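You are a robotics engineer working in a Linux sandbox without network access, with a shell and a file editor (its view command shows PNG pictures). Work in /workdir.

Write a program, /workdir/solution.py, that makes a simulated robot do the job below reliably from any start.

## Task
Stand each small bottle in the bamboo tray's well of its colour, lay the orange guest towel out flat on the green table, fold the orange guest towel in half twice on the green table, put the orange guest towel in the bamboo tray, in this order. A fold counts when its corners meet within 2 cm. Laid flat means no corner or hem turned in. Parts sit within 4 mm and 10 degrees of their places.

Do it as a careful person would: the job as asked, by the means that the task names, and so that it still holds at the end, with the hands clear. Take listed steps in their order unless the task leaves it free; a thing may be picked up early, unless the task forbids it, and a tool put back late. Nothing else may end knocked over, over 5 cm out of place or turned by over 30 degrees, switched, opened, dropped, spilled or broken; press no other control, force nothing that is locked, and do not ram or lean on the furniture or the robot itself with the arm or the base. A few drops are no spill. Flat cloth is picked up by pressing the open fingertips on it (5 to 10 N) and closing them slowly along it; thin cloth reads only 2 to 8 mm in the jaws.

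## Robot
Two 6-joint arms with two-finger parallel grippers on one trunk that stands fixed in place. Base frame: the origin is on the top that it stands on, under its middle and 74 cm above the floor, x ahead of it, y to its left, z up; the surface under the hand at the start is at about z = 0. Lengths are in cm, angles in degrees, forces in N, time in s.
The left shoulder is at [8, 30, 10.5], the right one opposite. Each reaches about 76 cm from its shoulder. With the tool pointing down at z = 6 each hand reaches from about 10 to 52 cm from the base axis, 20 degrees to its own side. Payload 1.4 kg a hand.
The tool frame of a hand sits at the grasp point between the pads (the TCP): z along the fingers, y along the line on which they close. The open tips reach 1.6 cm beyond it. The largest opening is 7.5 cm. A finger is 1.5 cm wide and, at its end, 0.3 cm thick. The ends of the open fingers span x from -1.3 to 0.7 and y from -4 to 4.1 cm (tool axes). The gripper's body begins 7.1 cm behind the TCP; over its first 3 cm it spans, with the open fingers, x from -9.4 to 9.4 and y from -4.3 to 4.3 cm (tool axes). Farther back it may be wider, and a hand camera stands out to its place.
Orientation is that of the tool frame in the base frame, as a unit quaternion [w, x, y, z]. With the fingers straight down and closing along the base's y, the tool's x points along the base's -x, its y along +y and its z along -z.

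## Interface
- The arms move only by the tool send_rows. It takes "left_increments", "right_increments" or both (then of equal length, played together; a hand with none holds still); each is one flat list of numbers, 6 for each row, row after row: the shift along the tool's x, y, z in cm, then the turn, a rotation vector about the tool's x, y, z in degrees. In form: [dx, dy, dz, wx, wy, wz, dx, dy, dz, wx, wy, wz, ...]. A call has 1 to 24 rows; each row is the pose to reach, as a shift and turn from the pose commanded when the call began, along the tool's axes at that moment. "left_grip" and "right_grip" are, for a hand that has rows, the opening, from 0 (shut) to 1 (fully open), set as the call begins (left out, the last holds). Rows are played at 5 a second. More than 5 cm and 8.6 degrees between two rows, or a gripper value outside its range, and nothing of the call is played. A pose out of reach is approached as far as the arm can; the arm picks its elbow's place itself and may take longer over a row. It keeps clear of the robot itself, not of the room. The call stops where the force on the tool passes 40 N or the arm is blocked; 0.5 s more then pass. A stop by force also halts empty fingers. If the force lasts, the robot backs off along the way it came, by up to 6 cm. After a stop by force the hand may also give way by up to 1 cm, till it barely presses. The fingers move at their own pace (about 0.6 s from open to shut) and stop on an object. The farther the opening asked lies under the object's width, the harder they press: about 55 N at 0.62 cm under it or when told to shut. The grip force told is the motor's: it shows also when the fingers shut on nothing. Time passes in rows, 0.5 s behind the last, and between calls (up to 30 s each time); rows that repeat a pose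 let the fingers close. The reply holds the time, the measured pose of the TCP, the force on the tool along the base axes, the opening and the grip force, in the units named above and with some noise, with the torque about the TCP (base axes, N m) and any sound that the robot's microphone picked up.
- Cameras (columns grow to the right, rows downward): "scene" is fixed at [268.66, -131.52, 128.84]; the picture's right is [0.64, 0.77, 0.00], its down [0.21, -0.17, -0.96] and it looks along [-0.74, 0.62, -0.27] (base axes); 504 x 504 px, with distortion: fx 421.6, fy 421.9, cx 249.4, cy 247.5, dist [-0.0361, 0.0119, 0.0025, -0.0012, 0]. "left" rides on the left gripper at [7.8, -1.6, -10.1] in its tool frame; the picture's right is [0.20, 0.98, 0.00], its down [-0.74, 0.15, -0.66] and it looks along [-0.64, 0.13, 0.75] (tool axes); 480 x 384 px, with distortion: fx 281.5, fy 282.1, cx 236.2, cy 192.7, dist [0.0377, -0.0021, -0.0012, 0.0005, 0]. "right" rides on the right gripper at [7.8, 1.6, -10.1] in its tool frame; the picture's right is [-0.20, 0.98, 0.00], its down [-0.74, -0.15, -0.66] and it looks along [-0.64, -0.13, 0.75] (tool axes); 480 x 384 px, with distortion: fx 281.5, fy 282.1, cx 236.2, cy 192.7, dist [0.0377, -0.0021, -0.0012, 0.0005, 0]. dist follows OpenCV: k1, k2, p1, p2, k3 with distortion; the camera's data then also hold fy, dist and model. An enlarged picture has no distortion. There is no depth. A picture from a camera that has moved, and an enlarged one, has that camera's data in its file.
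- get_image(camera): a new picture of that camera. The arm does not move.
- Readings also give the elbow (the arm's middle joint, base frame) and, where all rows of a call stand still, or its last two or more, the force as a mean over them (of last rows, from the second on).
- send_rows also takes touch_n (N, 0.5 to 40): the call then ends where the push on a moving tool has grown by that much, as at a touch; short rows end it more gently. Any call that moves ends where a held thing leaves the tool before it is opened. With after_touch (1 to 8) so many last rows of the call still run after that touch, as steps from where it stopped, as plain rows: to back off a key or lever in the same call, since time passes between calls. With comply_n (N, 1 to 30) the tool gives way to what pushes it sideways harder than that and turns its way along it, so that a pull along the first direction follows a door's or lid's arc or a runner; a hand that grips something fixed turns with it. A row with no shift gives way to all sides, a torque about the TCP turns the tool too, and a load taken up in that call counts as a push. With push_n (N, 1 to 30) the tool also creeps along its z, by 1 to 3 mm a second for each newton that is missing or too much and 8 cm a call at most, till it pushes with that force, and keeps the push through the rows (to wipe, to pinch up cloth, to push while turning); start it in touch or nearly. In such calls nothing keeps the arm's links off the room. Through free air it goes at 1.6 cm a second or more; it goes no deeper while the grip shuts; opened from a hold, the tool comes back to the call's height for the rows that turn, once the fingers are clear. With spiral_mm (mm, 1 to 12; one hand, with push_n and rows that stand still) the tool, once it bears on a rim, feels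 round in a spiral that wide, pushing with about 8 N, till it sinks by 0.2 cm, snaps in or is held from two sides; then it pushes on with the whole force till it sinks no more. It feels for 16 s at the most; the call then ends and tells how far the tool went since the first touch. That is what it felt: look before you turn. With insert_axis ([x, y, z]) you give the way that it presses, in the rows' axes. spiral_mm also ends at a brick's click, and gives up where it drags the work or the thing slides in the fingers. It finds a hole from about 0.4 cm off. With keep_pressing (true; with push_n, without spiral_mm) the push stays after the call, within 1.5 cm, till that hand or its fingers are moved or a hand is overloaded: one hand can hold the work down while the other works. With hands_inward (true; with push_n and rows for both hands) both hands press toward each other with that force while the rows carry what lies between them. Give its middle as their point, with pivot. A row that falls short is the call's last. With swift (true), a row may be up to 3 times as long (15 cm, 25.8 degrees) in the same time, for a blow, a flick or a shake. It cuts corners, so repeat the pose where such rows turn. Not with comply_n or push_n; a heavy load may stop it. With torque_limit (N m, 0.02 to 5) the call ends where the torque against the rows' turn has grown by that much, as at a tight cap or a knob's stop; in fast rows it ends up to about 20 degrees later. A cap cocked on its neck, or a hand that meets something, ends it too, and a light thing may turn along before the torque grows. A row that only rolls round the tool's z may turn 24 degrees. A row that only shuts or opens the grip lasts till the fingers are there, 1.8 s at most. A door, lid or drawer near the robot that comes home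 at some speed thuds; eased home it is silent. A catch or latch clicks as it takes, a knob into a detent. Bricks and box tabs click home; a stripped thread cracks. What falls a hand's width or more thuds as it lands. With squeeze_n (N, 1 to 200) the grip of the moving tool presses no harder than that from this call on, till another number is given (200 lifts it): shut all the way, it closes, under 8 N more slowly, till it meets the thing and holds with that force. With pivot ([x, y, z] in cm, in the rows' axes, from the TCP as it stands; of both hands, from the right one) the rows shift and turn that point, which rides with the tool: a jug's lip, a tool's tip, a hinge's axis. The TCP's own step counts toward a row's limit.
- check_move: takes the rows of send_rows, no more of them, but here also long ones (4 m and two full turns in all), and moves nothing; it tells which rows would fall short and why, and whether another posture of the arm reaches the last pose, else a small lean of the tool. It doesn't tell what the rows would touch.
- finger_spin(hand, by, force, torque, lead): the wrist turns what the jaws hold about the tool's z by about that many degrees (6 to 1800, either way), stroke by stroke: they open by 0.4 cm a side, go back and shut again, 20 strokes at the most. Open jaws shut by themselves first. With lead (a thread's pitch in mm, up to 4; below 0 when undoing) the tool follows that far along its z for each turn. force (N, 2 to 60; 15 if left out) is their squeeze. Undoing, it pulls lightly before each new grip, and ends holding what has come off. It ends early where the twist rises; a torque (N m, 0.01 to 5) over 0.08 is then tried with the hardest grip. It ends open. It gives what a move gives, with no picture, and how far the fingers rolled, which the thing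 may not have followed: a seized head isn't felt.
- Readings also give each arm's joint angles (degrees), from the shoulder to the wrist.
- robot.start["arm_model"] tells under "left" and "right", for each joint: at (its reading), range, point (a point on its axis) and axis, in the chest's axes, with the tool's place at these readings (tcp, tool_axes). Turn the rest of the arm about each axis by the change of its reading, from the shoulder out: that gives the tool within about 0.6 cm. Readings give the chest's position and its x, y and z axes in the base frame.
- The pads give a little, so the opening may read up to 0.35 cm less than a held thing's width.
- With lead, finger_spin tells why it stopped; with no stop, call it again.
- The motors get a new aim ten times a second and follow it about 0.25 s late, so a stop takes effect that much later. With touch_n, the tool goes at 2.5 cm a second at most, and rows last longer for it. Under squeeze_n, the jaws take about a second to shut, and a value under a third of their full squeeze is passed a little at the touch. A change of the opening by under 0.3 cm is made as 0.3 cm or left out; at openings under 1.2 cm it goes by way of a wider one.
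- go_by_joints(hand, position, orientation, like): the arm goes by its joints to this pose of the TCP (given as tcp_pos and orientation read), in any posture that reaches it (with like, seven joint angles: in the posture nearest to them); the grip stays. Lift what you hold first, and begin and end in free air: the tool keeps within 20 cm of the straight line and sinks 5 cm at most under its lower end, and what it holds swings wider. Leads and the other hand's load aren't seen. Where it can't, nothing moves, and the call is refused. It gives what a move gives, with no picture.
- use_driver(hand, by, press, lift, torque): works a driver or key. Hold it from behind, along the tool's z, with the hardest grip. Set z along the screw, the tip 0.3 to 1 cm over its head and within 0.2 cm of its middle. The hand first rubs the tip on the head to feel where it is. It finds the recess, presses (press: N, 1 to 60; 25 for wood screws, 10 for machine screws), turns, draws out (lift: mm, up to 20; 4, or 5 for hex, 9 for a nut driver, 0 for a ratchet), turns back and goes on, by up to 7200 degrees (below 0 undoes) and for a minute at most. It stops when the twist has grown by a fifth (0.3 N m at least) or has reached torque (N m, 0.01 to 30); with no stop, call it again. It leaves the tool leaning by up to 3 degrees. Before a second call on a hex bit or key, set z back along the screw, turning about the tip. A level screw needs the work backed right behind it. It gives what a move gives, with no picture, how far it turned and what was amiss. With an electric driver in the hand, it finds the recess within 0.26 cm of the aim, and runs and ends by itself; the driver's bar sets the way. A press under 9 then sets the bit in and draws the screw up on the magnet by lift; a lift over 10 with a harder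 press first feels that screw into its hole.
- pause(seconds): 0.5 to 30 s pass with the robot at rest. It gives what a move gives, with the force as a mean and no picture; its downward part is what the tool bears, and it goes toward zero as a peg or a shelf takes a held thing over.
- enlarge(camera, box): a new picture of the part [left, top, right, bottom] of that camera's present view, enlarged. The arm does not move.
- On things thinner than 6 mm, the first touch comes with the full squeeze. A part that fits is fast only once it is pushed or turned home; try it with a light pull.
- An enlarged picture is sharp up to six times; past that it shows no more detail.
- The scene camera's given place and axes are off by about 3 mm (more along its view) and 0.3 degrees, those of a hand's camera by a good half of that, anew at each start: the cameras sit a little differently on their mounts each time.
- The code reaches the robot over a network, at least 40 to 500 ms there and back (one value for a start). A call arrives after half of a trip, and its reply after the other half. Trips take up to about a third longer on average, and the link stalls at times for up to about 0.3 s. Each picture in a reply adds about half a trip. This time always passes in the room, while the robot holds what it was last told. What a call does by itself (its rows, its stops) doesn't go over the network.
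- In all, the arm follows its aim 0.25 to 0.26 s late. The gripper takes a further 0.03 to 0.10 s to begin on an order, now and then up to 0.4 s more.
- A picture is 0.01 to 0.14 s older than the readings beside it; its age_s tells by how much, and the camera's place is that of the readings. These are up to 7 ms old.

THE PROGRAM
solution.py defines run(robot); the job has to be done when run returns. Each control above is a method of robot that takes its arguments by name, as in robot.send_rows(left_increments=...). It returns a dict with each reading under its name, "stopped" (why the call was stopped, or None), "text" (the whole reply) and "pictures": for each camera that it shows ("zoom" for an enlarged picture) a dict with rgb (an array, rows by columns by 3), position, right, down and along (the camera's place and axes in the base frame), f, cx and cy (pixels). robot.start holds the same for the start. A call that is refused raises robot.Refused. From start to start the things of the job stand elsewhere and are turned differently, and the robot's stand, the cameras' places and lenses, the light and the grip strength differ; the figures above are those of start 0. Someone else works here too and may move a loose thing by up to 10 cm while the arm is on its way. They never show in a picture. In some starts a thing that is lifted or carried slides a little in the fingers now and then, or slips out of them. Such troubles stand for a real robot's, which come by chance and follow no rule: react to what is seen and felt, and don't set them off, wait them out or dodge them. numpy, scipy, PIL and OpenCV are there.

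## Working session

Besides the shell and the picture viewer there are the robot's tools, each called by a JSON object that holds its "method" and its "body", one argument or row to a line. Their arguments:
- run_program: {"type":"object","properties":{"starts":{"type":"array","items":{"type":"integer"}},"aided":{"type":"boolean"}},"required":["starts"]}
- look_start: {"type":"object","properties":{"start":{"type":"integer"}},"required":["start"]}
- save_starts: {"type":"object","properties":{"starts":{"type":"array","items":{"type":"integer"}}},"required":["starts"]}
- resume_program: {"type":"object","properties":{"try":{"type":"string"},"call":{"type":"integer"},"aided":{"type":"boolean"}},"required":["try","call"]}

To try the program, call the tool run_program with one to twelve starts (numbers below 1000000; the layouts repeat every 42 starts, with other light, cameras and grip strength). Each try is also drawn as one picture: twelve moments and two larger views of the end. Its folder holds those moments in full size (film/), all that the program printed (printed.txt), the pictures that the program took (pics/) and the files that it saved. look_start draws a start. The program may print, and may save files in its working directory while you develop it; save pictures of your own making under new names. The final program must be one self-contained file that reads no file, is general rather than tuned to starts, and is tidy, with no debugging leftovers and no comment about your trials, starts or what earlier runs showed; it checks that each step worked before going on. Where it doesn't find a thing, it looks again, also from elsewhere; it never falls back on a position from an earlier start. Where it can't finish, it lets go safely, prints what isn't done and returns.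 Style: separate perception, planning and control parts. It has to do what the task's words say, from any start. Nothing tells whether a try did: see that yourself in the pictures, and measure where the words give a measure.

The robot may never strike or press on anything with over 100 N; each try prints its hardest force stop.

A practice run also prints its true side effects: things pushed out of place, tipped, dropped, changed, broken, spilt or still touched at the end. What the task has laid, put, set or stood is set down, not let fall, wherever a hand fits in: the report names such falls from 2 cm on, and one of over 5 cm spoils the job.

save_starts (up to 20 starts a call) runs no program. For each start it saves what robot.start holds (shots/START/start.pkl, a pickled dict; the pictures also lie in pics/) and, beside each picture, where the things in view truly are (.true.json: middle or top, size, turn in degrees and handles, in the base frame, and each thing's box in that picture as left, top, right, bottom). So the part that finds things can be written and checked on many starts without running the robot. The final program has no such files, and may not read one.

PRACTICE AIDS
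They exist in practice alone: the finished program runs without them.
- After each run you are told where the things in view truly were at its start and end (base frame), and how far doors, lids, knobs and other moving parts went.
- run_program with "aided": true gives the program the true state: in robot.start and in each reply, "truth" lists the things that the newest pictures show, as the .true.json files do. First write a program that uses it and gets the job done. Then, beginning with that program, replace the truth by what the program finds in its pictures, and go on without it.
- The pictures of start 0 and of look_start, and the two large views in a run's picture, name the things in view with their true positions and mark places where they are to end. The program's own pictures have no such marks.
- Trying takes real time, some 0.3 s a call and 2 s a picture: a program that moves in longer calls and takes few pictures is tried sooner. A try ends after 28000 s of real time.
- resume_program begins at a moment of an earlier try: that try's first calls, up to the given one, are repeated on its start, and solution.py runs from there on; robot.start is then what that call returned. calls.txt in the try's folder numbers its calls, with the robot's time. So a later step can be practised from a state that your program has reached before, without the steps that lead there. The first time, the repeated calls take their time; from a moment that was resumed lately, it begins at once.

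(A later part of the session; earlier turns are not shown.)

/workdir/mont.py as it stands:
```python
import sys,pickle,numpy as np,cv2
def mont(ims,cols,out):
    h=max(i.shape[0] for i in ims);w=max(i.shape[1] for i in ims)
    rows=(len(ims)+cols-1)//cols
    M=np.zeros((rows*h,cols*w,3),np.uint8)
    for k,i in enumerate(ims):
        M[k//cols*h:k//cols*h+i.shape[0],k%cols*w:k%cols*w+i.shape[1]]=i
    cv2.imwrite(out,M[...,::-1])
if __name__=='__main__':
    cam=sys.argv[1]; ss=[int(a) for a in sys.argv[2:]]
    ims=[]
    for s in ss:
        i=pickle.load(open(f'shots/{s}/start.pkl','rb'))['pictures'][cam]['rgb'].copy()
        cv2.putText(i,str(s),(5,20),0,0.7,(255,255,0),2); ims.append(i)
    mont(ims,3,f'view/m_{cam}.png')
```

```bash
cd /workdir; cat exp/common.py exp/tw.py exp/e17.py exp/e18.py; cat build.sh; cat src/50_survey.py
```

```text
# ---------------- dev helpers
import time,pickle,os,sys
np.set_printoptions(precision=2,suppress=True,linewidth=170)
class Dev:
    def __init__(s,robot,m=None):
        s.r=robot;s.t0=time.time();s.truth=robot.start.get('truth')
        if 'left' not in robot.start.get('pictures',{}) or 'right' not in robot.start.get('pictures',{}):
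            P={}
            for h in HANDS: r=robot.get_image(camera=h);P[h]=r['pictures'][h]
            robot.start=dict(robot.pause(seconds=0.5));robot.start['pictures']=P
        s.m=m or Motion(robot)
    def say(s,tag,*hands):
        l=s.m.readings
        for h in hands or HANDS:
            p,R=s.m.pose(h);print(f"{tag} {h[0]} t={l['clock']:.0f} p={p} z={R[:,2]} F={s.m.force(h)} w={l[h+'_width']} g={l[h+'_grip_force']} {l['stopped'] or ''}",flush=True)
    def zoom(s,c=(33,0,8),half=36):
        k=s.sc=getattr(s,'sc',None) or s.r.start['pictures'].get('scene') or s.r.get_image(camera='scene')['pictures']['scene']
        X=np.array([k['right'],k['down'],k['along']])@(np.array(c)-k['position']);u=X[:2]/X[2]*k['f']+[k['cx'],k['cy']];r=half/X[2]*k['f']
        r=s.r.enlarge(camera='scene',box=[int(v) for v in np.clip([u[0]-r,u[1]-r,u[0]+r,u[1]+r],0,503)])
        if r.get('truth'): s.truth=r['truth']
    def pic(s,h):
        r=s.r.get_image(camera=h)
        if r.get('truth'): s.truth=r['truth']
        return r['pictures'][h]
    def towel(s,tag='',**kw):
        s.zoom(**kw)
        for o in s.truth or []:
            if 'towel' in o['name']:
                C=np.array(o['own_corners']);print(tag,'TOWEL',o['own_corners'],'top',o['top_z'],'open',o['lies_open'],'edges',norm(C-np.roll(C,-1,0)),flush=True);return C
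    def goq(s,goals):
        s.m.follow({h:np.linspace(s.m.joints(h),q,40) for h,q in goals.items()})
    def pinch(s,T,opening=3.5,push=7,look=False,above=4):
        """T: hand -> (xy, axes)"""
        m=s.m
        m.glide({h:[(at_height(p,2+above),R)] for h,(p,R) in T.items()},grips={h:opening for h in T})
        m.shift({h:-UP*(above-1.5) for h in T});s.say('near',*T)
        m.hold_still(T,10,push_n=push);s.say('push',*T)
        if look:[s.pic(h) for h in T]
        m.set_jaws({h:0 for h in T},6,push_n=push);s.say('shut',*T)
REST=np.array([0,-5,95,85,0,0.])
class Tap:
    def __init__(s,r): s.r=r;s.log=[];s.start=r.start;s.Refused=r.Refused;s.n=0;s.truth=None;s.trace=[]
    def __getattr__(s,n):
        f=getattr(s.r,n)
        def g(**k):
            r=f(**k);s.n+=1
            if r.get('truth'): s.truth=r['truth']
            if n=='get_image' and k['camera']!='scene': s.log.append((k['camera'],{'pictures':r['pictures'],'truth':r.get('truth'),'n':s.n}))
            if 'clock' in r: s.trace.append((s.n,n,k,{a:b for a,b in r.items() if a not in('pictures','truth','text')}))
            if r.get('stopped') and 'sank and' not in r['stopped']: print('STOPPED',s.n,r['stopped'][:90])
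            return r
        return g
    def save(s): pickle.dump((dict(s.start),s.log),open('log.pkl','wb'));pickle.dump(s.trace,open('trace.pkl','wb'))

def save_state(k,sc,name='state.pkl'):
    pickle.dump(dict(errors={h:k.arms[h].errors for h in HANDS},wells=sc.tray.wells,along=sc.tray.along,bottles={c:(b.foot,b.axis) for c,b in sc.bottles.items()}),open(name,'wb'))
def restore(robot,run):
    """Skills and Scene of an earlier run, for a resumed program"""
    start,log=pickle.load(open(f'/workdir/runs/{run}/log.pkl','rb'));st=pickle.load(open(f'/workdir/runs/{run}/state.pkl','rb'))
    now=robot.pause(seconds=0.5);robot.start=start;k=Skills(robot);k.readings=now
    for h in HANDS:k.arms[h].set_errors(st['errors'][h])
    sc=Scene(k);scan=[View(k.cameras[h],r['pictures'][h]) for h,r in log[:10]]
    sc.table=TableMap(scan);sc.tray=Tray(st['wells'],scan);sc.tray.__init__(st['wells'],scan);sc.bottles={c:Bottle(*b) for c,b in st['bottles'].items()}
    save_state(k,sc);return k,sc
def guarded(f):
    def run(robot):
        import traceback
        robot=Tap(robot)
        try: f(robot)
        except Exception as e: print('FAILED',robot.n,repr(e),[f'{t.name}:{t.lineno}' for t in traceback.extract_tb(e.__traceback__)][1:])
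        finally: robot.save()
    return run

import glob
A=np.array
CAL={17:'021_start17',26:'021_start26',32:'021_start32',14:'023_start14',1:'023_start1',39:'023_start39',3:'020_start3',8:'020_start8'}
def boot(robot,n=None):
    """Skills, Scene, Dev with a calibration saved earlier for the same start (n: for resumed programs)"""
    if n is None:
        for n,run in CAL.items():
            st=pickle.load(open(f'/workdir/shots/{n}/start.pkl','rb'))
            if norm(A(st['pictures']['scene']['position'])-robot.start['pictures']['scene']['position'])<0.01: break
        else: raise Exception('no calibration')
    k,sc=restore(robot,CAL[n]);d=Dev(robot,k);d.n=n
    return k,sc,d
def over(k,h,c,dist=(38,55),spread=(22,15)):
    T=at_height(A(c)[:2]+np.mgrid[-1:2,-1:2].reshape(2,-1).T*spread,0)
    J,shown,f=k.viewpoints(h,T,dist,55)
    return k.view_from(h,J[(shown.sum(1)+f.min(1)*2-joint_distance(J,k.joints(h))/300).argmax()])
def grab(k,d,T,opening=3.5,push=7,look=False):
    """T: hand -> (xy, yaw)"""
    P={}
    for h,(p,yaw) in T.items():
        arm=k.arms[h];q=arm.reach(at_height(p,3.0),tool_axes(yaw));R=arm.pose(q)[1]
        if k.pose(h)[0][2]>9 and norm(k.pose(h)[0][:2]-p[:2])>8: k.travel(h,arm.reach(at_height(p,HOVER),R),opening)
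        P[h]=(p,R)
    d.pinch(P,opening,push,look,above=5)
def draw(o,name,marks=(),site=None):
    c=o.border.mean(0);g=plane_grid(c,32,.125,.3)[::-1,::-1]
    best=max(o.views,key=lambda v:v.sample(v.mask('towel'),at_height(FINE_CELLS[o.mask][::50],.3)).sum())
    im=np.ascontiguousarray((np.clip(best.sample(best.image,g),0,1)*255).astype(np.uint8))
    px=lambda p:np.round(np.stack([(c[1]+32-A(p)[...,1])*8,(c[0]+32-A(p)[...,0])*8],-1)).astype(np.int32)
    for p in px(o.border[::3]):
        if 0<=p.min() and p.max()<513: im[p[1],p[0]]=(0,0,255)
    for q in o.corners[:8]:
        cv2.circle(im,tuple(px(q.tip).tolist()),4,(255,255,255),1);cv2.putText(im,f'{q.doubt:.1f} {q.runs[0]:.0f}/{q.runs[1]:.0f}',tuple((px(q.tip)+[5,-4]).tolist()),0,.4,(255,255,255),1)
    for i,p in enumerate(marks): cv2.putText(im,str(i),tuple((px(p)+[-4,4]).tolist()),0,.45,(0,0,0),2)
    if site: cv2.polylines(im,[px(site.point(A([22,22,-22,-22]),A([14.5,-14.5,-14.5,14.5])))],True,(0,255,255),1)
    os.makedirs('pics',exist_ok=True);cv2.imwrite(f'pics/o_{name}.png',im[...,::-1])
def corners(robot):
    for o in robot.truth or []:
        if 'towel' in o['name']: return A(o['own_corners']),o
    return np.zeros((4,3)),dict(lies_open=0,top_z=0)
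def show(robot,W,tag):
    C,o=corners(robot);draw(W.outline,f'{robot.n:03d}_{tag}',C,W.site)
    print(tag,'n',robot.n,'C',C.tolist(),'open',o['lies_open'],'top',o['top_z'],'area',round(W.outline.area),flush=True);return C
SITES={17:(A([36.,0]),0),14:(A([36,-5.]),0),3:(A([36.,0]),0),8:(A([36.,-1]),0),1:(A([36.,-2]),3),26:(A([35.,-4]),0),32:(A([39.,-18]),-3),39:(A([35.,15]),0)}
def wboot(robot,n=None):
    k,sc,d=boot(robot,n);W=TowelWork(k,sc);sc.bottles={};W.site=Site(*SITES[d.n]);return k,sc,d,W
def nearest(o,p): return min(o.corners,key=lambda c:norm(c.tip-A(p)[:2]))
def both(d): [d.pic(h) for h in HANDS]

def sheet_line(W,yaw=None):
    S=W.outline.sheet(W.site.yaw if yaw is None else yaw);print('  sheet',S.centre,round(S.yaw,1),S.size,[(c.tip.round(1).tolist(),round(float(c.doubt),1)) for c in S.corners.values()],'rag',round(S.raggedness,1),flush=True);return S
def trace_work(W,d,zoom=True,pics=False,cy=None):
    """prints after takes, carries and releases"""
    k=W.skills
    def wrapm(name,after):
        f=getattr(W,name)
        def g(*a,**kw):
            r=None
            try: r=f(*a,**kw);return r
            finally: after(r)
        setattr(W,name,g)
    def st(tag): print(' ',tag,d.r.n,*(f"{h[0]} {W.tips(h).round(1)} w{k.width(h)}" for h in W.held),flush=True)
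    def tw(tag):
        if zoom: d.towel('   '+tag,c=(34,W.site.centre[1] if cy is None else cy,6),half=24)
    def shut(r):
        st('shut')
        if pics:[d.pic(h) for h in W.held]
    wrapm('shut',shut);wrapm('shift_seen',lambda r:print('  shift',r));wrapm('tension',lambda r:print('  T',round(W.span(),1),np.round(r,1),end=''))
    if zoom: wrapm('carry',lambda r:(st('carry'),tw('')))
    wrapm('let_go',lambda r:tw('open'))

def hook(W,name,after,before=None):
    f=getattr(W,name)
    def g(*a,**kw):
        if before: before(*a,**kw)
        r=f(*a,**kw);after(r);return r
    setattr(W,name,g)
def trace_spread(robot,W,d):
    k=W.skills;st={}
    def looked(o):
        C,t=corners(robot);st['C']=C;draw(W.outline,f'{robot.n:03d}',C,W.site);S=o.sheet(W.site.yaw)
        print(f"n{robot.n} t{k.readings['clock']:.0f} open {t['lies_open']} area {o.area:.0f} size {S.size.round(1)} rag {S.raggedness:.1f} z {C[:,2]}",flush=True)
    def chosen(G):
        print('  pick',*(f"{h[0]} c{norm(st['C'][:,:2]-p.point).argmin()} d{norm(st['C'][:,:2]-p.point).min():.1f}" for h,(p,q) in G.items()),end=' ')
    def stretched(span):
        print(f'span {span:.1f} w',[k.width(h) for h in HANDS],flush=True);d.zoom(c=(42,W.site.centre[1],22),half=32)
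    hook(W,'look',looked);hook(W,'choose_corners',chosen);hook(W,'stretch',stretched)
SPREAD_ROUNDS=5
@guarded
def run(robot):
    k,sc,d,W=wboot(robot);old=W.site;trace_spread(robot,W,d)
    W.prepare();print('site',W.site,'was',old)
    W.spread()
@guarded
def run(robot):
    p=robot.start['left_tcp_pos'];n=8 if p[1]<5.5 else 14
    k,sc,d,W=wboot(robot,n);W.site={8:Site(A([34,-5.5]),-9),14:Site(A([36.5,-5]),0)}[n];print(n)
    W.held={h:Pinch(0,0) for h in HANDS};line=W.line({h:W.tips(h) for h in HANDS},0);W.twists={h:yaw_and_slant(k.pose(h)[1])[0]-line for h in HANDS}
    span={8:25.6,14:22.9}[n];s=23.75
    def tw(tag):
        d.zoom(c=(54,W.site.centre[1],8),half=22);C,o=corners(robot);C=C[np.argsort(C[:,2])[:2]];L=W.site.local(C);i=np.argsort(L[:,1])
        print(tag,'hem',np.c_[L[i],C[i,2]].round(1).tolist(),'hand',W.site.local(W.tips('left')).round(1),W.tips('left')[2].round(1),flush=True)
    for name,stages in [('P0',[([(s-6,38),(s-14,30)],2.5)]),('ramp9',[([(s-9,39.5),(s-14,30)],2.5)]),('ramp6',[([(s-6,40),(s-14,30)],2.5)]),
                        ('slow',[([(s,41.5),(s-5,39.5)],0.8),([(s-14,30)],2.5)]),('fast',[([(s-14,30)],4.0)]),('down',[([(s,36)],1.5),([(s-14,30)],2.5)]),
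                        ('drag',[([(s-6,38),(s-14,36),(s-14,30)],2.5)])]:
        W.carry(W.abreast([(s-10,span,HANG_HEIGHT),(s,span,HANG_HEIGHT)]),2.0);k.hold_still(HANDS,4);tw('hang')
        for st,pace in stages: W.carry(W.abreast([(a,span,z) for a,z in st]),pace)
        tw(name)
#!/bin/bash
# build.sh [dev files...] : concatenates the sources (and dev files) into solution.py
cd /workdir; cat src/[0-9]*.py "$@" > solution.py; python3 -c "import ast;ast.parse(open('solution.py').read())"

# ======================================================================================
# The job
# ======================================================================================


def persist(step, attempts, recover=None):
    """Runs a step until it works out, with a recovery before each new attempt."""
    for attempt in range(attempts):
        try:
            if attempt and recover:
                recover()
            return step()
        except Setback as setback:
            if attempt == attempts - 1:
                raise
            print(f"Trying again: {setback}.")


class Scene:
    """What the robot knows of the table, and the looking that keeps it up to date."""

    def __init__(self, skills):
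        self.skills = skills
        self.table = self.tray = None
        self.bottles = {}

    def blocks(self, without=None):
        bottles = [bottle.block() for colour, bottle in self.bottles.items() if colour != without]
        clutter = self.table.clutter
        if without is not None and not self.bottles[without].stands:
            clutter = clutter.without(self.bottles[without].block(), 5.5)
        return [clutter, self.tray.block] + bottles

    def is_seated(self, colour):
        bottle = self.bottles[colour]
        return bottle.stands and norm(bottle.foot - at_height(self.tray.wells[colour], TRAY_FLOOR)) < 0.9

    def cover(self, hand, cells, most, distances=(35, 60)):
        """Views by one hand that together show as many of these points as they can."""
        joints, shown, fineness = self.skills.viewpoints(hand, cells, distances, 45)
        shown &= fineness > 0.3
        views = []
        while len(views) < most and shown.sum(axis=1).max(initial=0) > len(cells) / 80:
            best = (shown.sum(axis=1) / len(cells) - joint_distance(joints, self.skills.joints(hand)) / 6000).argmax()
            views.append(self.skills.view_from(hand, joints[best]))
            shown = shown & ~shown[best]
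        return views

    def scan(self):
        """Views of the whole workspace, each arm covering its own side."""
        views = []
        for hand in HANDS:
            cells = at_height(np.mgrid[6:66:4, -8:72:4].reshape(2, -1).T * [1, SIDE[hand]], 0)
            views += self.cover(hand, cells[norm(cells - self.skills.arms[hand].base) > 14], 5)
            self.skills.park(hand)
        return views

    def study(self, hand, places, count, distances, steepness):
        """Views of some points from very different postures."""
        joints, shown, _ = self.skills.viewpoints(hand, places, distances, steepness)
        if not shown.any():
            return []
        share = shown.mean(axis=1)
        postures = diverse(joints[share >= 0.8 * share.max()], count, self.skills.joints(hand))
        return [self.skills.view_from(hand, posture) for posture in postures]

    def survey(self):
        """Finds the wells and the bottles, calibrates both arms on them and maps the table."""
        arms = list(self.skills.arms.values())
        scan = self.scan()
        sightings = [sighting for view in scan for sighting in sight_landmarks(view)]
        places = agreed_places(sightings)
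        groups = [np.array([place for name, place in places.items() if name[0] == kind]) for kind in ("well", "cap")]
        if not all(len(group) for group in groups):
            raise Setback("the wells or the bottles are not to be seen")
        for hand in HANDS:
            near, far = sorted(groups, key=lambda group: -SIDE[hand] * group[:, 1].mean())
            views = self.study(hand, near, 9, (18, 40), 45) + self.study(hand, far, 2, (28, 50), 35)
            sightings += [sighting for view in views for sighting in sight_landmarks(view)]
            self.skills.park(hand)
        places, misses = calibrate(arms, sightings)
        if np.mean(misses < 3) < 0.8 or len(places) < 2 * len(COLOURS):
            raise Setback("the views of the wells and the bottles do not agree")
        self.bottles = {colour: bottle_under(places["cap", colour]) for colour in COLOURS}
        self.tray = Tray({colour: places["well", colour] for colour in COLOURS}, scan)
        self.table = TableMap(scan)

    def sight_wells(self, views, reach):
        """Pairs of where a well was and where its ring, or the bottle in it, shows now."""
        pairs = []
        for view, (colour, well) in itertools.product(views, self.tray.wells.items()):
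            seen = find_well(view, colour, well, reach, 0.45)
            if seen is None and self.is_seated(colour):
                seen = find_cap(view, colour, TRAY_FLOOR + BOTTLE_HEIGHT, well, reach + 1)
            if seen is not None:
                pairs.append((well[:2], seen[:2]))
        return np.array(pairs).reshape(-1, 2, 2)

    def find_tray(self):
        """Looks for the row of wells again; bottles that stand in it have moved with it."""
        seated = [colour for colour in COLOURS if self.is_seated(colour)]
        for spread in (5, 12):
            wells = np.array(list(self.tray.wells.values()))
            hand = nearest_hand(wells.mean(axis=0))
            around = (wells[[0, -1], None] + at_height(spread * direction(np.arange(0, 360, 90)), 0)).reshape(-1, 3)
            views = self.study(hand, np.vstack([wells, around]), 3, (22, 45), 50)
            self.skills.park(hand)
            move = fit_plane_move(self.sight_wells(views, 13))
            if move is not None:
                self.tray = Tray({colour: at_height(move(well), TRAY_TOP) for colour, well in self.tray.wells.items()}, views)
                self.bottles.update({colour: Bottle(at_height(self.tray.wells[colour], TRAY_FLOOR), UP) for colour in seated})
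                return
        raise Setback("the wells are not to be seen")

    def find_bottle(self, colour, scan):
        """Looks for a bottle where it last was, then wherever its colour shows."""
        last = self.bottles[colour].point(GRIP_HEIGHT)
        patches = [place for view in scan for place in view.patches(colour, 3.0, 25)]
        places = [last] + sorted(patches, key=lambda place: norm(place - last))
        for _ in range(4):
            if not places:
                break
            place, hand = places[0], nearest_hand(places[0])
            targets = np.vstack([plane_grid(place, 4, 4, z).reshape(-1, 3) for z in (0, BOTTLE_HEIGHT)])
            views = self.study(hand, targets, 4, (20, 36), 58)
            self.skills.park(hand)
            bottle = views and (find_standing_bottle(views, colour, place) or find_lying_bottle(views, colour, place))
            if bottle:
                self.bottles[colour] = bottle
                return
            places = [other for other in places if norm((other - place)[:2]) > 6]
        raise Setback(f"the {colour} bottle is not to be seen")

    def review(self):
        """Maps the table anew and looks for the tray and for each bottle that is not where it was."""
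        scan = self.scan()
        self.table = TableMap(scan)
        self.find_tray()
        for colour, bottle in self.bottles.items():
            caps = [find_cap(view, colour, bottle.cap[2], bottle.cap, 2.0) for view in scan if bottle.stands]
            if not self.is_seated(colour) and not any(cap is not None and norm(cap - bottle.cap) < 0.5 for cap in caps):
                self.find_bottle(colour, scan)

    def map_middle(self):
        """Maps the table between the arms anew, with second looks at what has not shown bare."""
        views, cells = [], at_height(np.mgrid[6:64:2, -50:51:2].reshape(2, -1).T, 0)
        cells = cells[(self.table.inside(cells) > -1) | (cells[:, 0] < 30)]
        for most in (3, 2):
            for hand in HANDS:
                views += self.cover(hand, cells[cells[:, 1] * SIDE[hand] * (most - 2.5) > -4], most)
                self.skills.park(hand)
            self.table = TableMap(views)
            cells = cells[(self.table.room(cells) < 0) & (cells[:, 0] < 32) & (self.tray.side_distance(cells) > 0)]
        return views
```

```bash
cd /workdir; sed -i 's/n=8 if p\[1\]<5.5 else 14/n=8 if p[1]<7.2 else 14/' exp/e18.py; ./build.sh exp/common.py exp/tw.py exp/e18.py; sed -n 140,160p runs/040_start8/calls.txt | cut -c1-150; cat runs/040_start8/printed.txt
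```

```text
140 323.1 s send_rows
141 324.9 s send_rows
142 326.3 s send_rows
143 328.0 s send_rows
144 329.4 s send_rows
145 331.1 s send_rows
146 332.4 s send_rows
147 334.3 s send_rows
148 335.7 s send_rows
149 336.2 s enlarge
150 339.6 s send_rows
151 341.4 s send_rows
152 346.0 s send_rows
153 349.8 s send_rows
154 352.0 s send_rows
155 353.2 s send_rows
156 355.3 s send_rows
157 360.1 s send_rows
158 362.3 s send_rows
159 366.1 s send_rows
160 369.9 s send_rows
site Site(centre=array([34. , -5.5]), yaw=-9) was Site(centre=array([36., -1.]), yaw=0)
n48 t110 open 0.27 area 306 size [10.  24.6] rag 5.1 z [0.3 0.3 2.8 0.3]
  pick l c2 d0.8 r c3 d1.4 span 33.1 w [0.21, 0.39]
n91 t205 open 0.65 area 731 size [21.5 35.6] rag 8.2 z [0.3 0.3 1.1 0.3]
  pick l c1 d1.0 r c2 d4.5 span 20.2 w [0.24, 0.33]
n129 t295 open 0.81 area 1008 size [34.3 27.1] rag 3.9 z [0.3 0.9 2.1 0.3]
  pick l c0 d1.4 r c3 d1.4 span 25.6 w [0.24, 0.27]
n166 t380 open 0.92 area 1122 size [39.8 27.8] rag 1.9 z [0.5 0.3 0.3 2.2]
  pick l c1 d3.7 r c2 d3.9 Trying again: the pinch did not take the towel.
n191 t438 open 0.91 area 1120 size [39.4 27.7] rag 0.8 z [0.4 0.3 0.3 2.3]
  pick l c0 d1.1 r c3 d1.6 span 25.7 w [0.21, 0.24]
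FAILED 216 Setback('the towel does not come to lie flat') ['run:2171', 'spread:1939']
```

{"method": "resume_program", "body": {
  "try": "040_start8",
  "call": 149,
  "aided": true
}}

```text
start 8: the program ran to its end; ended at 417 s after 38 calls; force stops 0; side effects: guest towel is still touched; picture: runs/041_start8/film.png
truly, at the start (base frame, cm): bamboo tray middle [33.5, 27.9, 1.3], turned 91.0 degrees; small hand cream bottle middle [39.2, -31.8, 4.3], turned 106.0 degrees; small bath foam bottle middle [49.9, -35.2, 4.3], turned 106.0 degrees; small shower gel bottle middle [45.2, -30.1, 4.3], turned 106.0 degrees; small sun lotion bottle middle [38.0, -38.6, 4.3], turned 106.0 degrees; small pillow mist bottle middle [43.9, -36.9, 4.3], turned 106.0 degrees; orange guest towel middle [40.5, -7.4, 2.0], its own corners [[37.7, -16.3, 0.3], [45.3, -4.3, 0.3], [49.2, 0.9, 2.8], [32.4, -15.0, 0.3]], 27% lying open; green table top [28.0, -5.0, 0.0], turned 90.0 degrees; bamboo tray top [36.2, 27.9, 0.6], turned 91.0 degrees; small grey tray middle [43.1, -33.9, 0.7], turned 106.0 degrees
truly, at the end (base frame, cm): bamboo tray middle [33.5, 27.9, 1.3], turned 91.0 degrees; small hand cream bottle middle [39.2, -31.8, 4.3], turned 106.0 degrees; small bath foam bottle middle [49.9, -35.2, 4.3], turned 106.0 degrees; small shower gel bottle middle [45.2, -30.1, 4.3], turned 106.0 degrees; small sun lotion bottle middle [38.0, -38.6, 4.3], turned 106.0 degrees; small pillow mist bottle middle [43.9, -36.9, 4.3], turned 106.0 degrees; orange guest towel middle [45.4, -8.2, 12.0], its own corners [[45.5, 5.6, 30.7], [58.3, 2.5, 0.3], [52.2, -24.5, 0.3], [41.9, -19.5, 30.0]], 32% lying open; bamboo tray top [36.2, 27.9, 0.6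], turned 91.0 degrees; small grey tray middle [43.1, -33.9, 0.7], turned 106.0 degrees
8
hang hem [[20.8, -14.6, 2.4], [22.9, 12.3, 1.3]] hand [23.6 13.4] 42.8
P0 hem [[20.9, -15.0, 0.3], [22.5, 12.0, 0.3]] hand [10.5 12.8] 30.3
hang hem [[20.2, -15.0, 2.2], [22.4, 11.9, 0.6]] hand [23.5 12.9] 42.5
ramp9 hem [[20.9, -15.7, 0.3], [22.1, 11.9, 0.3]] hand [10.3 12.7] 30.2
hang hem [[21.0, -15.5, 2.1], [22.4, 11.9, 0.5]] hand [23.4 12.7] 42.5
ramp6 hem [[20.9, -15.7, 0.3], [23.5, 11.6, 0.3]] hand [10.3 12.8] 30.2
hang hem [[20.4, -15.6, 2.2], [22.8, 11.8, 0.4]] hand [23.6 12.7] 42.4
slow hem [[22.4, -15.7, 0.3], [22.4, 12.0, 0.3]] hand [10.  12.9] 30.1
hang hem [[20.5, -15.8, 2.5], [22.6, 11.7, 0.5]] hand [23.5 12.7] 42.5
fast hem [[21.0, -15.6, 0.3], [22.3, 11.7, 0.3]] hand [10.2 12.6] 30.2
hang hem [[20.7, -15.6, 2.6], [22.5, 11.9, 0.8]] hand [23.5 12.8] 42.6
down hem [[22.0, -15.6, 0.3], [22.6, 11.9, 0.3]] hand [ 9.9 12.6] 30.2
hang hem [[20.7, -15.6, 2.5], [22.2, 11.8, 0.6]] hand [23.6 12.8] 42.5
drag hem [[20.9, -15.9, 0.3], [22.7, 11.7, 0.3]] hand [10.3 12.6] 30.3
```

```bash
cd /workdir; ls runs/041_start8/pics | head -40; cat pm.py; python3 pm.py -c5 -h300 'runs/041_start8/pics/*zoom*.png' 2>&1 | tail -2
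```

```text
185_zoom.json
185_zoom.png
190_zoom.json
190_zoom.png
192_zoom.json
192_zoom.png
195_zoom.json
195_zoom.png
197_zoom.json
197_zoom.png
201_zoom.json
201_zoom.png
203_zoom.json
203_zoom.png
206_zoom.json
206_zoom.png
210_zoom.json
210_zoom.png
213_zoom.json
213_zoom.png
215_zoom.json
215_zoom.png
218_zoom.json
218_zoom.png
222_zoom.json
222_zoom.png
225_zoom.json
225_zoom.png
227_zoom.json
227_zoom.png
"""pm.py 'glob' ... : montage of run pictures"""
import sys,glob,cv2,numpy as np
from mont import mont
a=sys.argv[1:];cols=4;h=380
while a[0].startswith('-'):
    o=a.pop(0)
    if o[1]=='c':cols=int(o[2:])
    if o[1]=='h':h=int(o[2:])
ims=[]
for g in a:
    for f in sorted(glob.glob('runs/'+g)):
        if not f.endswith('png'):continue
        i=cv2.imread(f)[...,::-1];i=cv2.resize(i,None,fx=h/i.shape[0],fy=h/i.shape[0],interpolation=cv2.INTER_AREA)
        i=cv2.copyMakeBorder(i,0,0,0,max(0,int(h*1.25)-i.shape[1]),0)[:,:int(h*1.25)].copy();p=f.split('/')
        cv2.putText(i,p[1][:3]+' '+p[1].split('start')[1]+' '+p[-1][:-4],(4,14),0,.5,(255,255,0),1);ims.append(i)
mont(ims,cols,'view/m.png');print(len(ims))
    h=max(i.shape[0] for i in ims);w=max(i.shape[1] for i in ims)
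ValueError: max() iterable argument is empty
```

```bash
cd /workdir; python3 pm.py -c4 -h300 '041_start8/pics/*zoom*.png' 2>&1 | tail -2
```

```text
15
```

View /workdir/view/m.png

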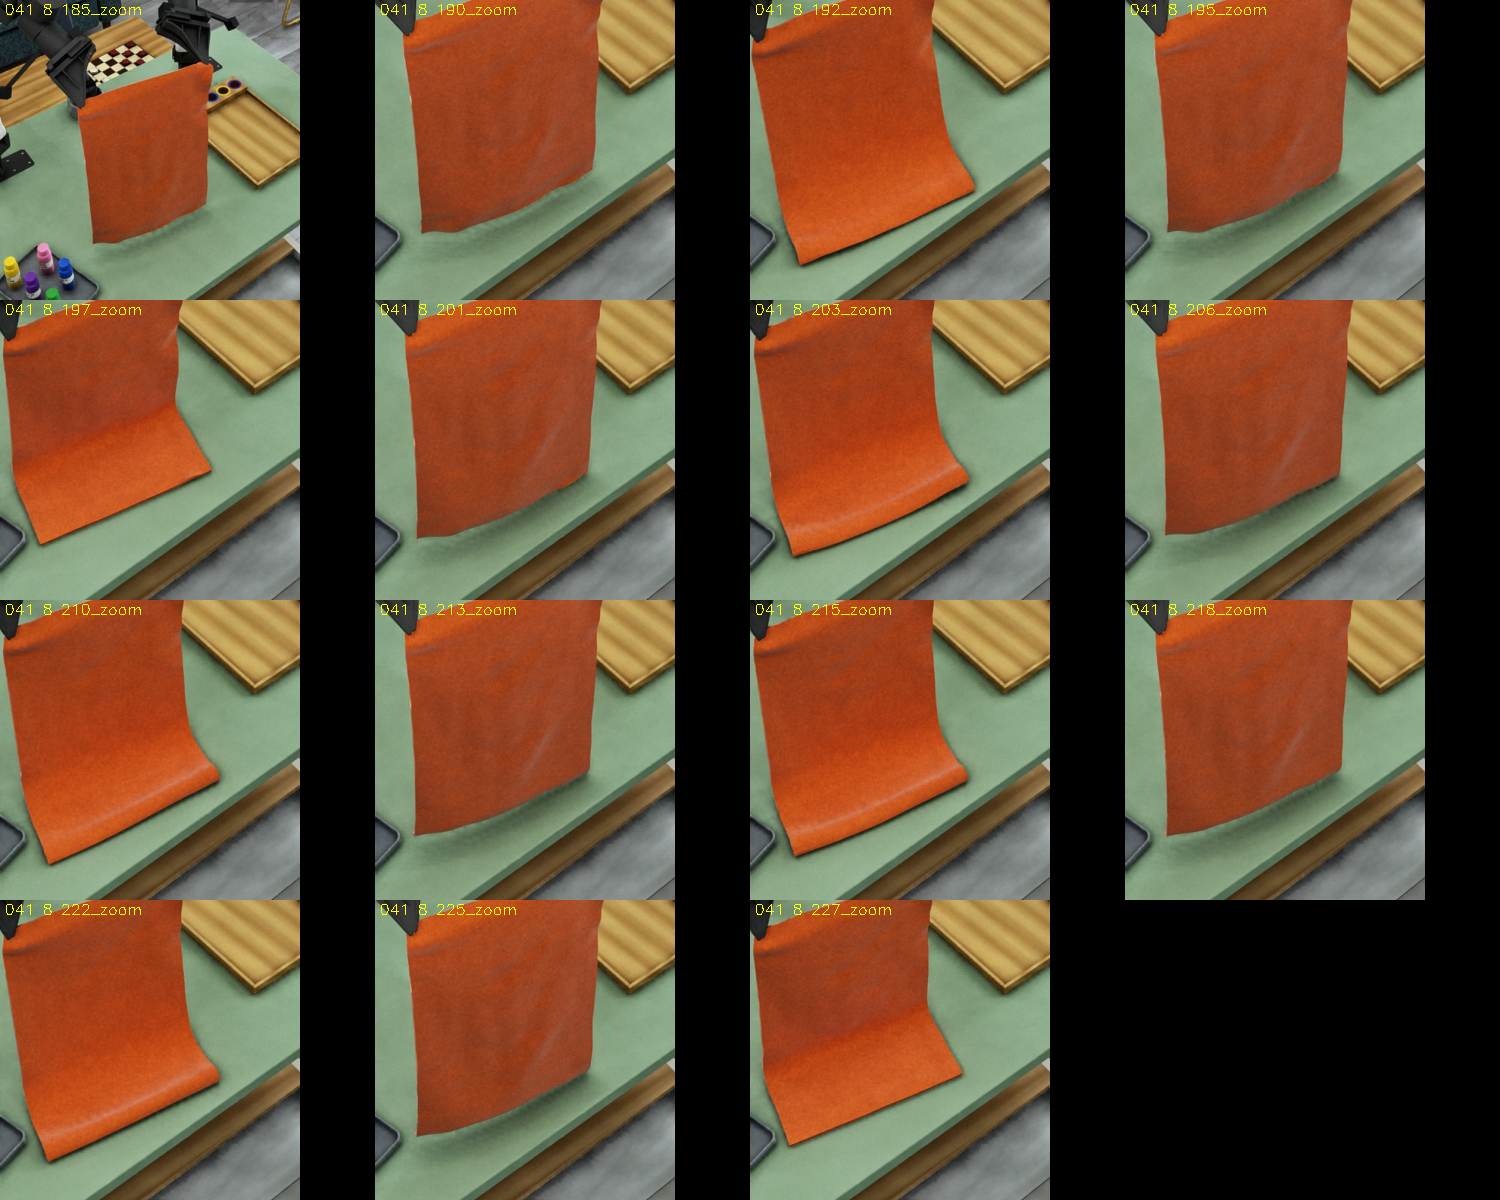

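```bash
cd /workdir; sed -n 1,135p src/20_perception.py; cat off.py
```

```text
# ======================================================================================
# Perception: pictures, bottles, wells and the calibration from them
# ======================================================================================

LOG_CHANNELS = np.array([[1 / 3, -0.5, 1.0], [1 / 3, 1.0, 0.0], [1 / 3, -0.5, -1.0]], np.float32)
TABLE_SHADE = np.array([-0.5, 0.185, 0.075])
COLOURS = {"yellow": (33, 68, 0.56), "green": (92, 150, 0.46), "blue": (200, 245, 0.38),
           "purple": (255, 305, 0.36), "pink": (310, 360, 0.18)}
SHADES = {**COLOURS, "table": (66, 150, 0.12, 0.4, 0.3), "towel": (4, 31, 0.45), "bamboo": (31, 52, 0.3),
          "label": (-1, 70, -1, 0.25, 0.55), "ground": (60, 170, 0.1, 0.7, 0.12)}
PICTURE_SIZE = np.array([480, 384])


def to_hsv(image):
    return cv2.cvtColor(image, cv2.COLOR_RGB2HSV).transpose(2, 0, 1)


def shade_mask(hsv, hue_low, hue_high, least_saturation, most_saturation=1.1, least_value=0.15):
    hue, saturation, value = hsv
    return ((hue > hue_low) & (hue < hue_high) & (saturation > least_saturation)
            & (saturation < most_saturation) & (value > least_value))


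class Camera:
    """A hand's camera; it keeps the white balance that it finds from the table's colour."""

    def __init__(self, arm, picture):
        self.arm = arm
        self.lens = np.array([[picture["f"], 0, picture["cx"]], [0, picture["fy"], picture["cy"]], [0, 0, 1.0]])
        self.distortion = np.array(picture["dist"], float)
        self.table = TABLE_SHADE

    def balanced(self, rgb):
        """The picture with its brightness, warmth and strength of colour set by the table's."""
        logs = np.log((rgb.astype(np.float32) + 3) / 258) @ LOG_CHANNELS
        light, green, warm = np.moveaxis(cv2.blur(logs, (5, 5)), -1, 0)
        table = (light > -1.2) & (green > 0.075) & (green < 0.33) & (np.abs(warm - TABLE_SHADE[2]) < 0.27)
        if table.mean() > 0.04:
            self.table = np.median(logs[table], axis=0)
        strength = np.clip(TABLE_SHADE[1] / self.table[1], 0.75, 1.8)
        logs = (logs - self.table) * [1, strength, strength] + TABLE_SHADE
        return np.exp(logs @ np.linalg.inv(LOG_CHANNELS)).astype(np.float32)

    def project(self, pose, points):
        local = (np.asarray(points, float) - pose[0]) @ pose[1]
        x, y = np.moveaxis(local[..., :2] / np.maximum(local[..., 2:], 1e-3), -1, 0)
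        k1, k2, p1, p2, k3 = self.distortion
        square = np.minimum(x * x + y * y, 2.0)
        radial = 1 + square * (k1 + square * (k2 + square * k3))
        bent = np.stack([x * radial + 2 * p1 * x * y + p2 * (square + 2 * x * x),
                         y * radial + 2 * p2 * x * y + p1 * (square + 2 * y * y)], -1)
        bent[(local[..., 2] < 1) | (square >= 2.0)] = 9.0
        return bent * np.diag(self.lens)[:2] + self.lens[:2, 2]


class View:
    """One picture; its pose follows the arm's calibration as that improves."""

    def __init__(self, camera, picture):
        self.camera = camera
        self.joints = camera.arm.picture_joints(picture)
        self.image = camera.balanced(picture["rgb"])
        self.hsv = to_hsv(cv2.GaussianBlur(self.image, (0, 0), 0.7))

    @property
    def pose(self):
        return self.camera.arm.camera(self.joints)

    def mask(self, shade):
        mask = shade_mask(self.hsv, *SHADES[shade])
        if shade in ("yellow", "bamboo"):
            mask &= (self.hsv[0] + 45 * self.hsv[1] > 74) == (shade == "yellow")
        return mask.astype(np.float32)

    def project(self, points):
        return self.camera.project(self.pose, points)

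    def on_plane(self, pixels, z):
        place, axes = self.pose
        flat = cv2.undistortPoints(np.array(pixels, float).reshape(-1, 1, 2), self.camera.lens, self.camera.distortion)
        rays = np.column_stack([flat[:, 0], np.ones(len(flat))]) @ axes.T
        points = place + rays * (z - place[2]) / np.minimum(rays[:, 2:], -1e-3)
        return points.reshape(np.shape(pixels)[:-1] + (3,))

    def sample(self, layer, points):
        """The layer's values where these points appear; zero outside the picture."""
        pixels = self.project(points).astype(np.float32)
        rows = pixels.reshape(len(pixels), -1, 2)
        return cv2.remap(layer, rows[..., 0], rows[..., 1], cv2.INTER_LINEAR).reshape(pixels.shape[:-1] + layer.shape[2:])

    def patches(self, shade, z, least_pixels=12):
        """Where the patches of a shade lie on a level plane, within the arms' reach."""
        joined = cv2.dilate(self.mask(shade).astype(np.uint8), np.ones((5, 5), np.uint8))
        count, labels, _, centres = cv2.connectedComponentsWithStats(joined)
        sizes = np.bincount(labels.ravel(), self.mask(shade).ravel(), count)
        places = [self.on_plane(centres[i], z) for i in np.argsort(-sizes)[:4] if sizes[i] >= least_pixels]
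        return [place for place in places if 0 < place[0] < 70 and abs(place[1]) < 75]


def plane_grid(centre, reach, step, z):
    ticks = np.arange(-reach, reach + step / 2, step)
    return at_height(np.stack(np.meshgrid(centre[0] + ticks, centre[1] + ticks, indexing="ij"), -1), z)


def disc_kernel(inner, outer, step):
    ticks = np.arange(-round(outer / step), round(outer / step) + 1) * step
    radii = np.hypot(*np.meshgrid(ticks, ticks))
    kernel = ((radii >= inner) & (radii <= outer)).astype(np.float32)
    return kernel / kernel.sum()


def fit_circle(view, centre, radius, usable=None, rays=48):
    """Moves a level circle onto the edge near it; gives its centre and the share of it that fits."""
    spokes = at_height(direction(np.arange(rays) * 360 / rays), 0)
    model = np.column_stack([spokes[:, :2], np.ones(rays)])
    growth, index = 0.0, np.arange(rays)
    for reach in (0.3, 0.24, 0.22):
        ticks = np.linspace(-reach, reach, 25)
        profile = view.sample(view.image, centre + spokes[:, None] * (radius + growth + ticks)[:, None])
        slope = norm(ndimage.gaussian_filter1d(profile, 1.5, axis=1, order=1))
        peak = slope[:, 1:-1].argmax(axis=1) + 1
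        before, top, after = (slope[index, peak + k] for k in (-1, 0, 1))
        between = np.clip(0.5 * (before - after) / np.minimum(before - 2 * top + after, -1e-9), -1, 1)
        misses = ticks[peak] + between * (ticks[1] - ticks[0])
        valid = (top >= before) & (top >= after) & (profile.max(axis=2).min(axis=1) > 0.02)
        if usable is not None:
            valid &= usable(centre, spokes)
        change = np.zeros(3)
        for tolerance in (reach, 0.12, 0.06, 0.05):
            weights = valid * np.minimum(top / (np.median(top) + 1e-9), 1) / (1 + ((misses - model @ change) / tolerance) ** 2)
            change = np.linalg.solve(model.T @ (model * weights[:, None]) + np.diag([0.01, 0.01, 2.0]),
                                     model.T @ (weights * misses) - [0, 0, 2.0 * growth])
        centre, growth = centre + [change[0], change[1], 0], growth + change[2]
    return centre, np.mean(valid & (np.abs(misses - model @ change) < 0.07))
import sys,pickle,time,glob,re,os
_src=''.join(open(f).read() for f in sorted(glob.glob('/workdir/src/[0-9]*.py')))
exec(_src,globals())
np.set_printoptions(precision=2,suppress=True,linewidth=170)
from mont import mont
def load(run,cal=True,upto=10**9):
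    start,log=pickle.load(open(f'/workdir/runs/{run}/log.pkl','rb'));arms={h:Arm(h,start) for h in HANDS};cams={h:Camera(arms[h],start['pictures'][h]) for h in HANDS}
    V=[]
    for h,r in log:
        v=View(cams[h],r['pictures'][h]);v.n=r.get('n',0);v.truth=r.get('truth');v.rgb=r['pictures'][h]['rgb'];V.append(v)
    L=None
    f=f'/workdir/runs/{run}/state.pkl'
    if os.path.exists(f):
        st=pickle.load(open(f,'rb'))
        for h in HANDS: arms[h].set_errors(st['errors'][h])
        L=st
    elif cal:
        S=[s for v in V if v.n<=upto for s in sight_landmarks(v)];L,e=calibrate(list(arms.values()),S)
    return arms,V,L
def u8(v): return (np.clip(v.image,0,1)*255).astype(np.uint8)
```

```bash
cd /workdir; for n in 1 3 14 17 26 32 39; do echo "== $n"; cat runs/040_start$n/printed.txt | cut -c1-170; done
```

```text
== 1
site Site(centre=array([34.5, -4. ]), yaw=-6) was Site(centre=array([36., -2.]), yaw=3)
n43 t74 open 0.27 area 305 size [10.4 24.2] rag 5.1 z [0.3 0.3 2.8 0.3]
  pick l c1 d10.9 r c0 d4.0 span 33.1 w [0.48, 0.37]
n82 t140 open 0.4 area 496 size [15.6 30.6] rag 5.0 z [0.5 0.3 1.6 0.3]
  pick l c2 d2.0 r c3 d0.9 span 33.1 w [0.18, 0.24]
n126 t223 open 0.53 area 684 size [15.3 43.5] rag 2.8 z [0.5 1.1 0.6 0.3]
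  pick l c3 d0.4 r c0 d3.0 span 14.0 w [0.18, 0.24]
Trying again: the towel has slipped from the fingers.
FAILED 154 Setback('the right arm was stopped on its way') ['run:2171', 'spread:1938', 'free_hands:1949', 'park:1355', 'travel:1347']
== 3
site Site(centre=array([35.,  0.]), yaw=0) was Site(centre=array([36.,  0.]), yaw=0)
n43 t75 open 0.27 area 294 size [12.2 22.3] rag 4.2 z [0.3 0.3 2.8 0.3]
  pick l c1 d10.3 r c0 d3.9 span 33.1 w [0.51, 0.36]
n88 t149 open 0.32 area 371 size [ 2.9 38.6] rag 8.5 z [0.9 0.3 1.4 0.3]
  pick l c1 d6.6 r c3 d1.2 Trying again: the pinch did not take the towel.
n113 t199 open 0.33 area 438 size [13.4 31.2] rag 4.4 z [0.3 0.3 0.6 0.3]
  pick l c2 d0.5 r c3 d0.9 STOPPED 122 stopped in row 4 (left hand): the held thing left the tool; the commanded pose is now the 
Trying again: the pinch did not take the towel.
n141 t254 open 0.35 area 442 size [14.2 29.7] rag 4.2 z [0.7 0.3 0.3 0.3]
  pick l c2 d0.1 r c3 d1.1 span 33.1 w [0.24, 0.27]
n184 t335 open 0.49 area 525 size [15.5 36.8] rag 2.0 z [0.4 0.3 1.7 0.3]
  pick l c1 d0.2 r c2 d1.3 Trying again: something is in the way of the towel.
FAILED 193 Setback('the towel does not come to lie flat') ['run:2171', 'spread:1939']
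== 14
site Site(centre=array([36.5, -5. ]), yaw=0) was Site(centre=array([36., -5.]), yaw=0)
n47 t101 open 0.27 area 248 size [13.3 20.6] rag 2.6 z [0.3 0.3 2.8 0.3]
  pick l c1 d10.6 r c3 d3.7 span 28.3 w [0.47, 0.23]
n92 t188 open 0.44 area 450 size [ 8.6 37.3] rag 6.1 z [0.3 0.3 1.3 0.3]
  pick l c2 d7.6 r c0 d2.2 span 22.6 w [0.23, 0.43]
n129 t264 open 0.81 area 928 size [29.8 33.8] rag 12.4 z [0.3 0.3 2.  1.1]
  pick l c0 d0.8 r c3 d1.6 span 22.9 w [0.23, 0.23]
n162 t337 open 0.79 area 965 size [34.7 28.7] rag 4.3 z [1.2 0.3 0.3 0.9]
  pick l c1 d3.4 r c2 d2.1 span 26.2 w [0.35, 0.27]
n197 t410 open 0.89 area 1066 size [38.5 27.4] rag 1.9 z [0.3 0.9 1.7 0.3]
  pick l c0 d1.4 r c3 d1.6 span 24.4 w [0.27, 0.27]
FAILED 220 Setback('the towel does not come to lie flat') ['run:2171', 'spread:1939']
== 17
site Site(centre=array([35.,  0.]), yaw=0) was Site(centre=array([36.,  0.]), yaw=0)
n43 t72 open 0.27 area 304 size [13.2 22.7] rag 4.0 z [0.3 0.3 2.8 0.3]
  pick l c2 d0.6 r c3 d1.1 Trying again: the towel is not where it was.
n64 t108 open 0.27 area 295 size [ 9.5 24.5] rag 4.8 z [0.3 0.3 2.8 0.3]
  pick l c2 d1.7 r c0 d5.4 Trying again: the pinch did not take the towel.
n92 t155 open 0.27 area 310 size [10.6 23.3] rag 4.4 z [0.3 0.3 1.3 0.3]
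  pick l c2 d3.6 r c0 d5.0 span 33.1 w [0.26, 0.4]
n131 t221 open 0.38 area 482 size [11.8 40.5] rag 4.5 z [0.9 0.3 2.3 0.5]
  pick l c2 d8.6 r c1 d1.2 span 21.5 w [0.31, 0.24]
n171 t297 open 0.56 area 683 size [30.7 21.1] rag 4.6 z [0.3 0.3 1.8 1.2]
  pick l c3 d0.6 r c2 d12.5 span 24.9 w [0.24, 0.66]
FAILED 196 Setback('the towel does not come to lie flat') ['run:2171', 'spread:1939']
== 26
site Site(centre=array([33.5, -1.5]), yaw=0) was Site(centre=array([35., -4.]), yaw=0)
n47 t85 open 0.27 area 303 size [10.2 23.9] rag 5.1 z [0.3 0.3 2.8 0.3]
  pick l c2 d1.1 r c0 d5.8 span 33.1 w [0.17, 0.27]
n94 t162 open 0.55 area 625 size [14.5 38.6] rag 4.0 z [0.3 0.3 4.3 0.3]
  pick l c1 d2.4 r c3 d11.5 span 23.0 w [0.36, 0.27]
n131 t232 open 0.73 area 816 size [26.9 27.6] rag 8.9 z [2.6 0.5 0.3 0.7]
  pick l c2 d1.3 r c3 d1.3 span 28.6 w [0.25, 0.25]
n174 t307 open 0.55 area 587 size [19.6 32.7] rag 9.9 z [0.3 0.4 0.3 2.1]
  pick l c2 d1.1 r c1 d0.6 span 24.4 w [0.27, 0.25]
n221 t390 open 1.0 area 1198 size [43.9 27.3] rag 4.5 z [0.3 0.3 0.8 1. ]
  pick l c3 d1.0 r c0 d1.3 span 25.9 w [0.25, 0.25]
FAILED 246 Setback('the towel does not come to lie flat') ['run:2171', 'spread:1939']
== 32
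site Site(centre=array([ 34.5, -22. ]), yaw=18) was Site(centre=array([ 39., -18.]), yaw=-3)
n51 t91 open 0.27 area 141 size [ 9.1 13.7] rag 2.5 z [0.3 0.3 2.8 0.3]
  pick l c2 d4.2 r c1 d5.9 Trying again: the towel is not where it was.
n75 t143 open 0.27 area 256 size [23.5  8.4] rag 5.2 z [0.3 0.3 2.8 0.3]
  pick l c1 d8.9 r c0 d9.0 Trying again: the towel is not where it was.
n97 t186 open 0.27 area 301 size [12.2 21.9] rag 3.8 z [0.3 0.3 2.8 0.3]
  pick l c2 d1.9 r c3 d0.7 span 33.1 w [0.24, 0.44]
n144 t278 open 0.67 area 754 size [16.  40.8] rag 7.3 z [0.3 0.3 1.  0.3]
  pick l c2 d3.8 r c1 d0.3 Trying again: the pinch did not take the towel.
FAILED 158 Setback('the left arm was stopped on its way') ['run:2171', 'spread:1938', 'free_hands:1949', 'park:1355', 'travel:1347']
== 39
site Site(centre=array([31.5, -7.5]), yaw=-12) was Site(centre=array([35., 15.]), yaw=0)
n46 t85 open 0.27 area 161 size [15.8  8.5] rag 4.2 z [0.3 0.3 2.8 0.3]
  pick l c3 d1.3 r c0 d8.1 span 21.8 w [0.32, 0.43]
n90 t159 open 0.55 area 673 size [29.7 20.7] rag 3.9 z [0.3 0.3 2.9 3. ]
  pick l c3 d4.9 r c0 d6.8 span 26.4 w [0.26, 0.28]
Trying again: a hand with the towel was stopped on its way.
n136 t249 open 0.83 area 990 size [36.9 25.1] rag 2.4 z [0.4 0.3 0.3 1.1]
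  pick l c2 d1.1 r c1 d2.7 span 24.0 w [0.23, 0.28]
n171 t315 open 0.87 area 953 size [38.8 27.6] rag 9.4 z [0.3 1.3 0.3 0.3]
  pick l c2 d1.3 r c1 d1.3 span 26.0 w [0.23, 0.23]
n212 t393 open 0.96 area 1117 size [42.3 25.1] rag 3.7 z [0.3 0.5 0.8 0.3]
  pick l c2 d1.0 r c1 d1.2 span 25.7 w [0.23, 0.25]
FAILED 237 Setback('the towel does not come to lie flat') ['run:2171', 'spread:1939']
```

```bash
cd /workdir; python3 pm.py -c6 -h300 '040_start1/pics/o_*.png' '040_start3/pics/o_*.png' '040_start17/pics/o_*.png' '040_start26/pics/o_*.png' '040_start8/pics/o_*.png' '040_start14/pics/o_*.png'; python3 - <<'E'
import cv2
i=cv2.imread('/workdir/view/m.png');print(i.shape)
E
```

```text
28
(1500, 2250, 3)
```

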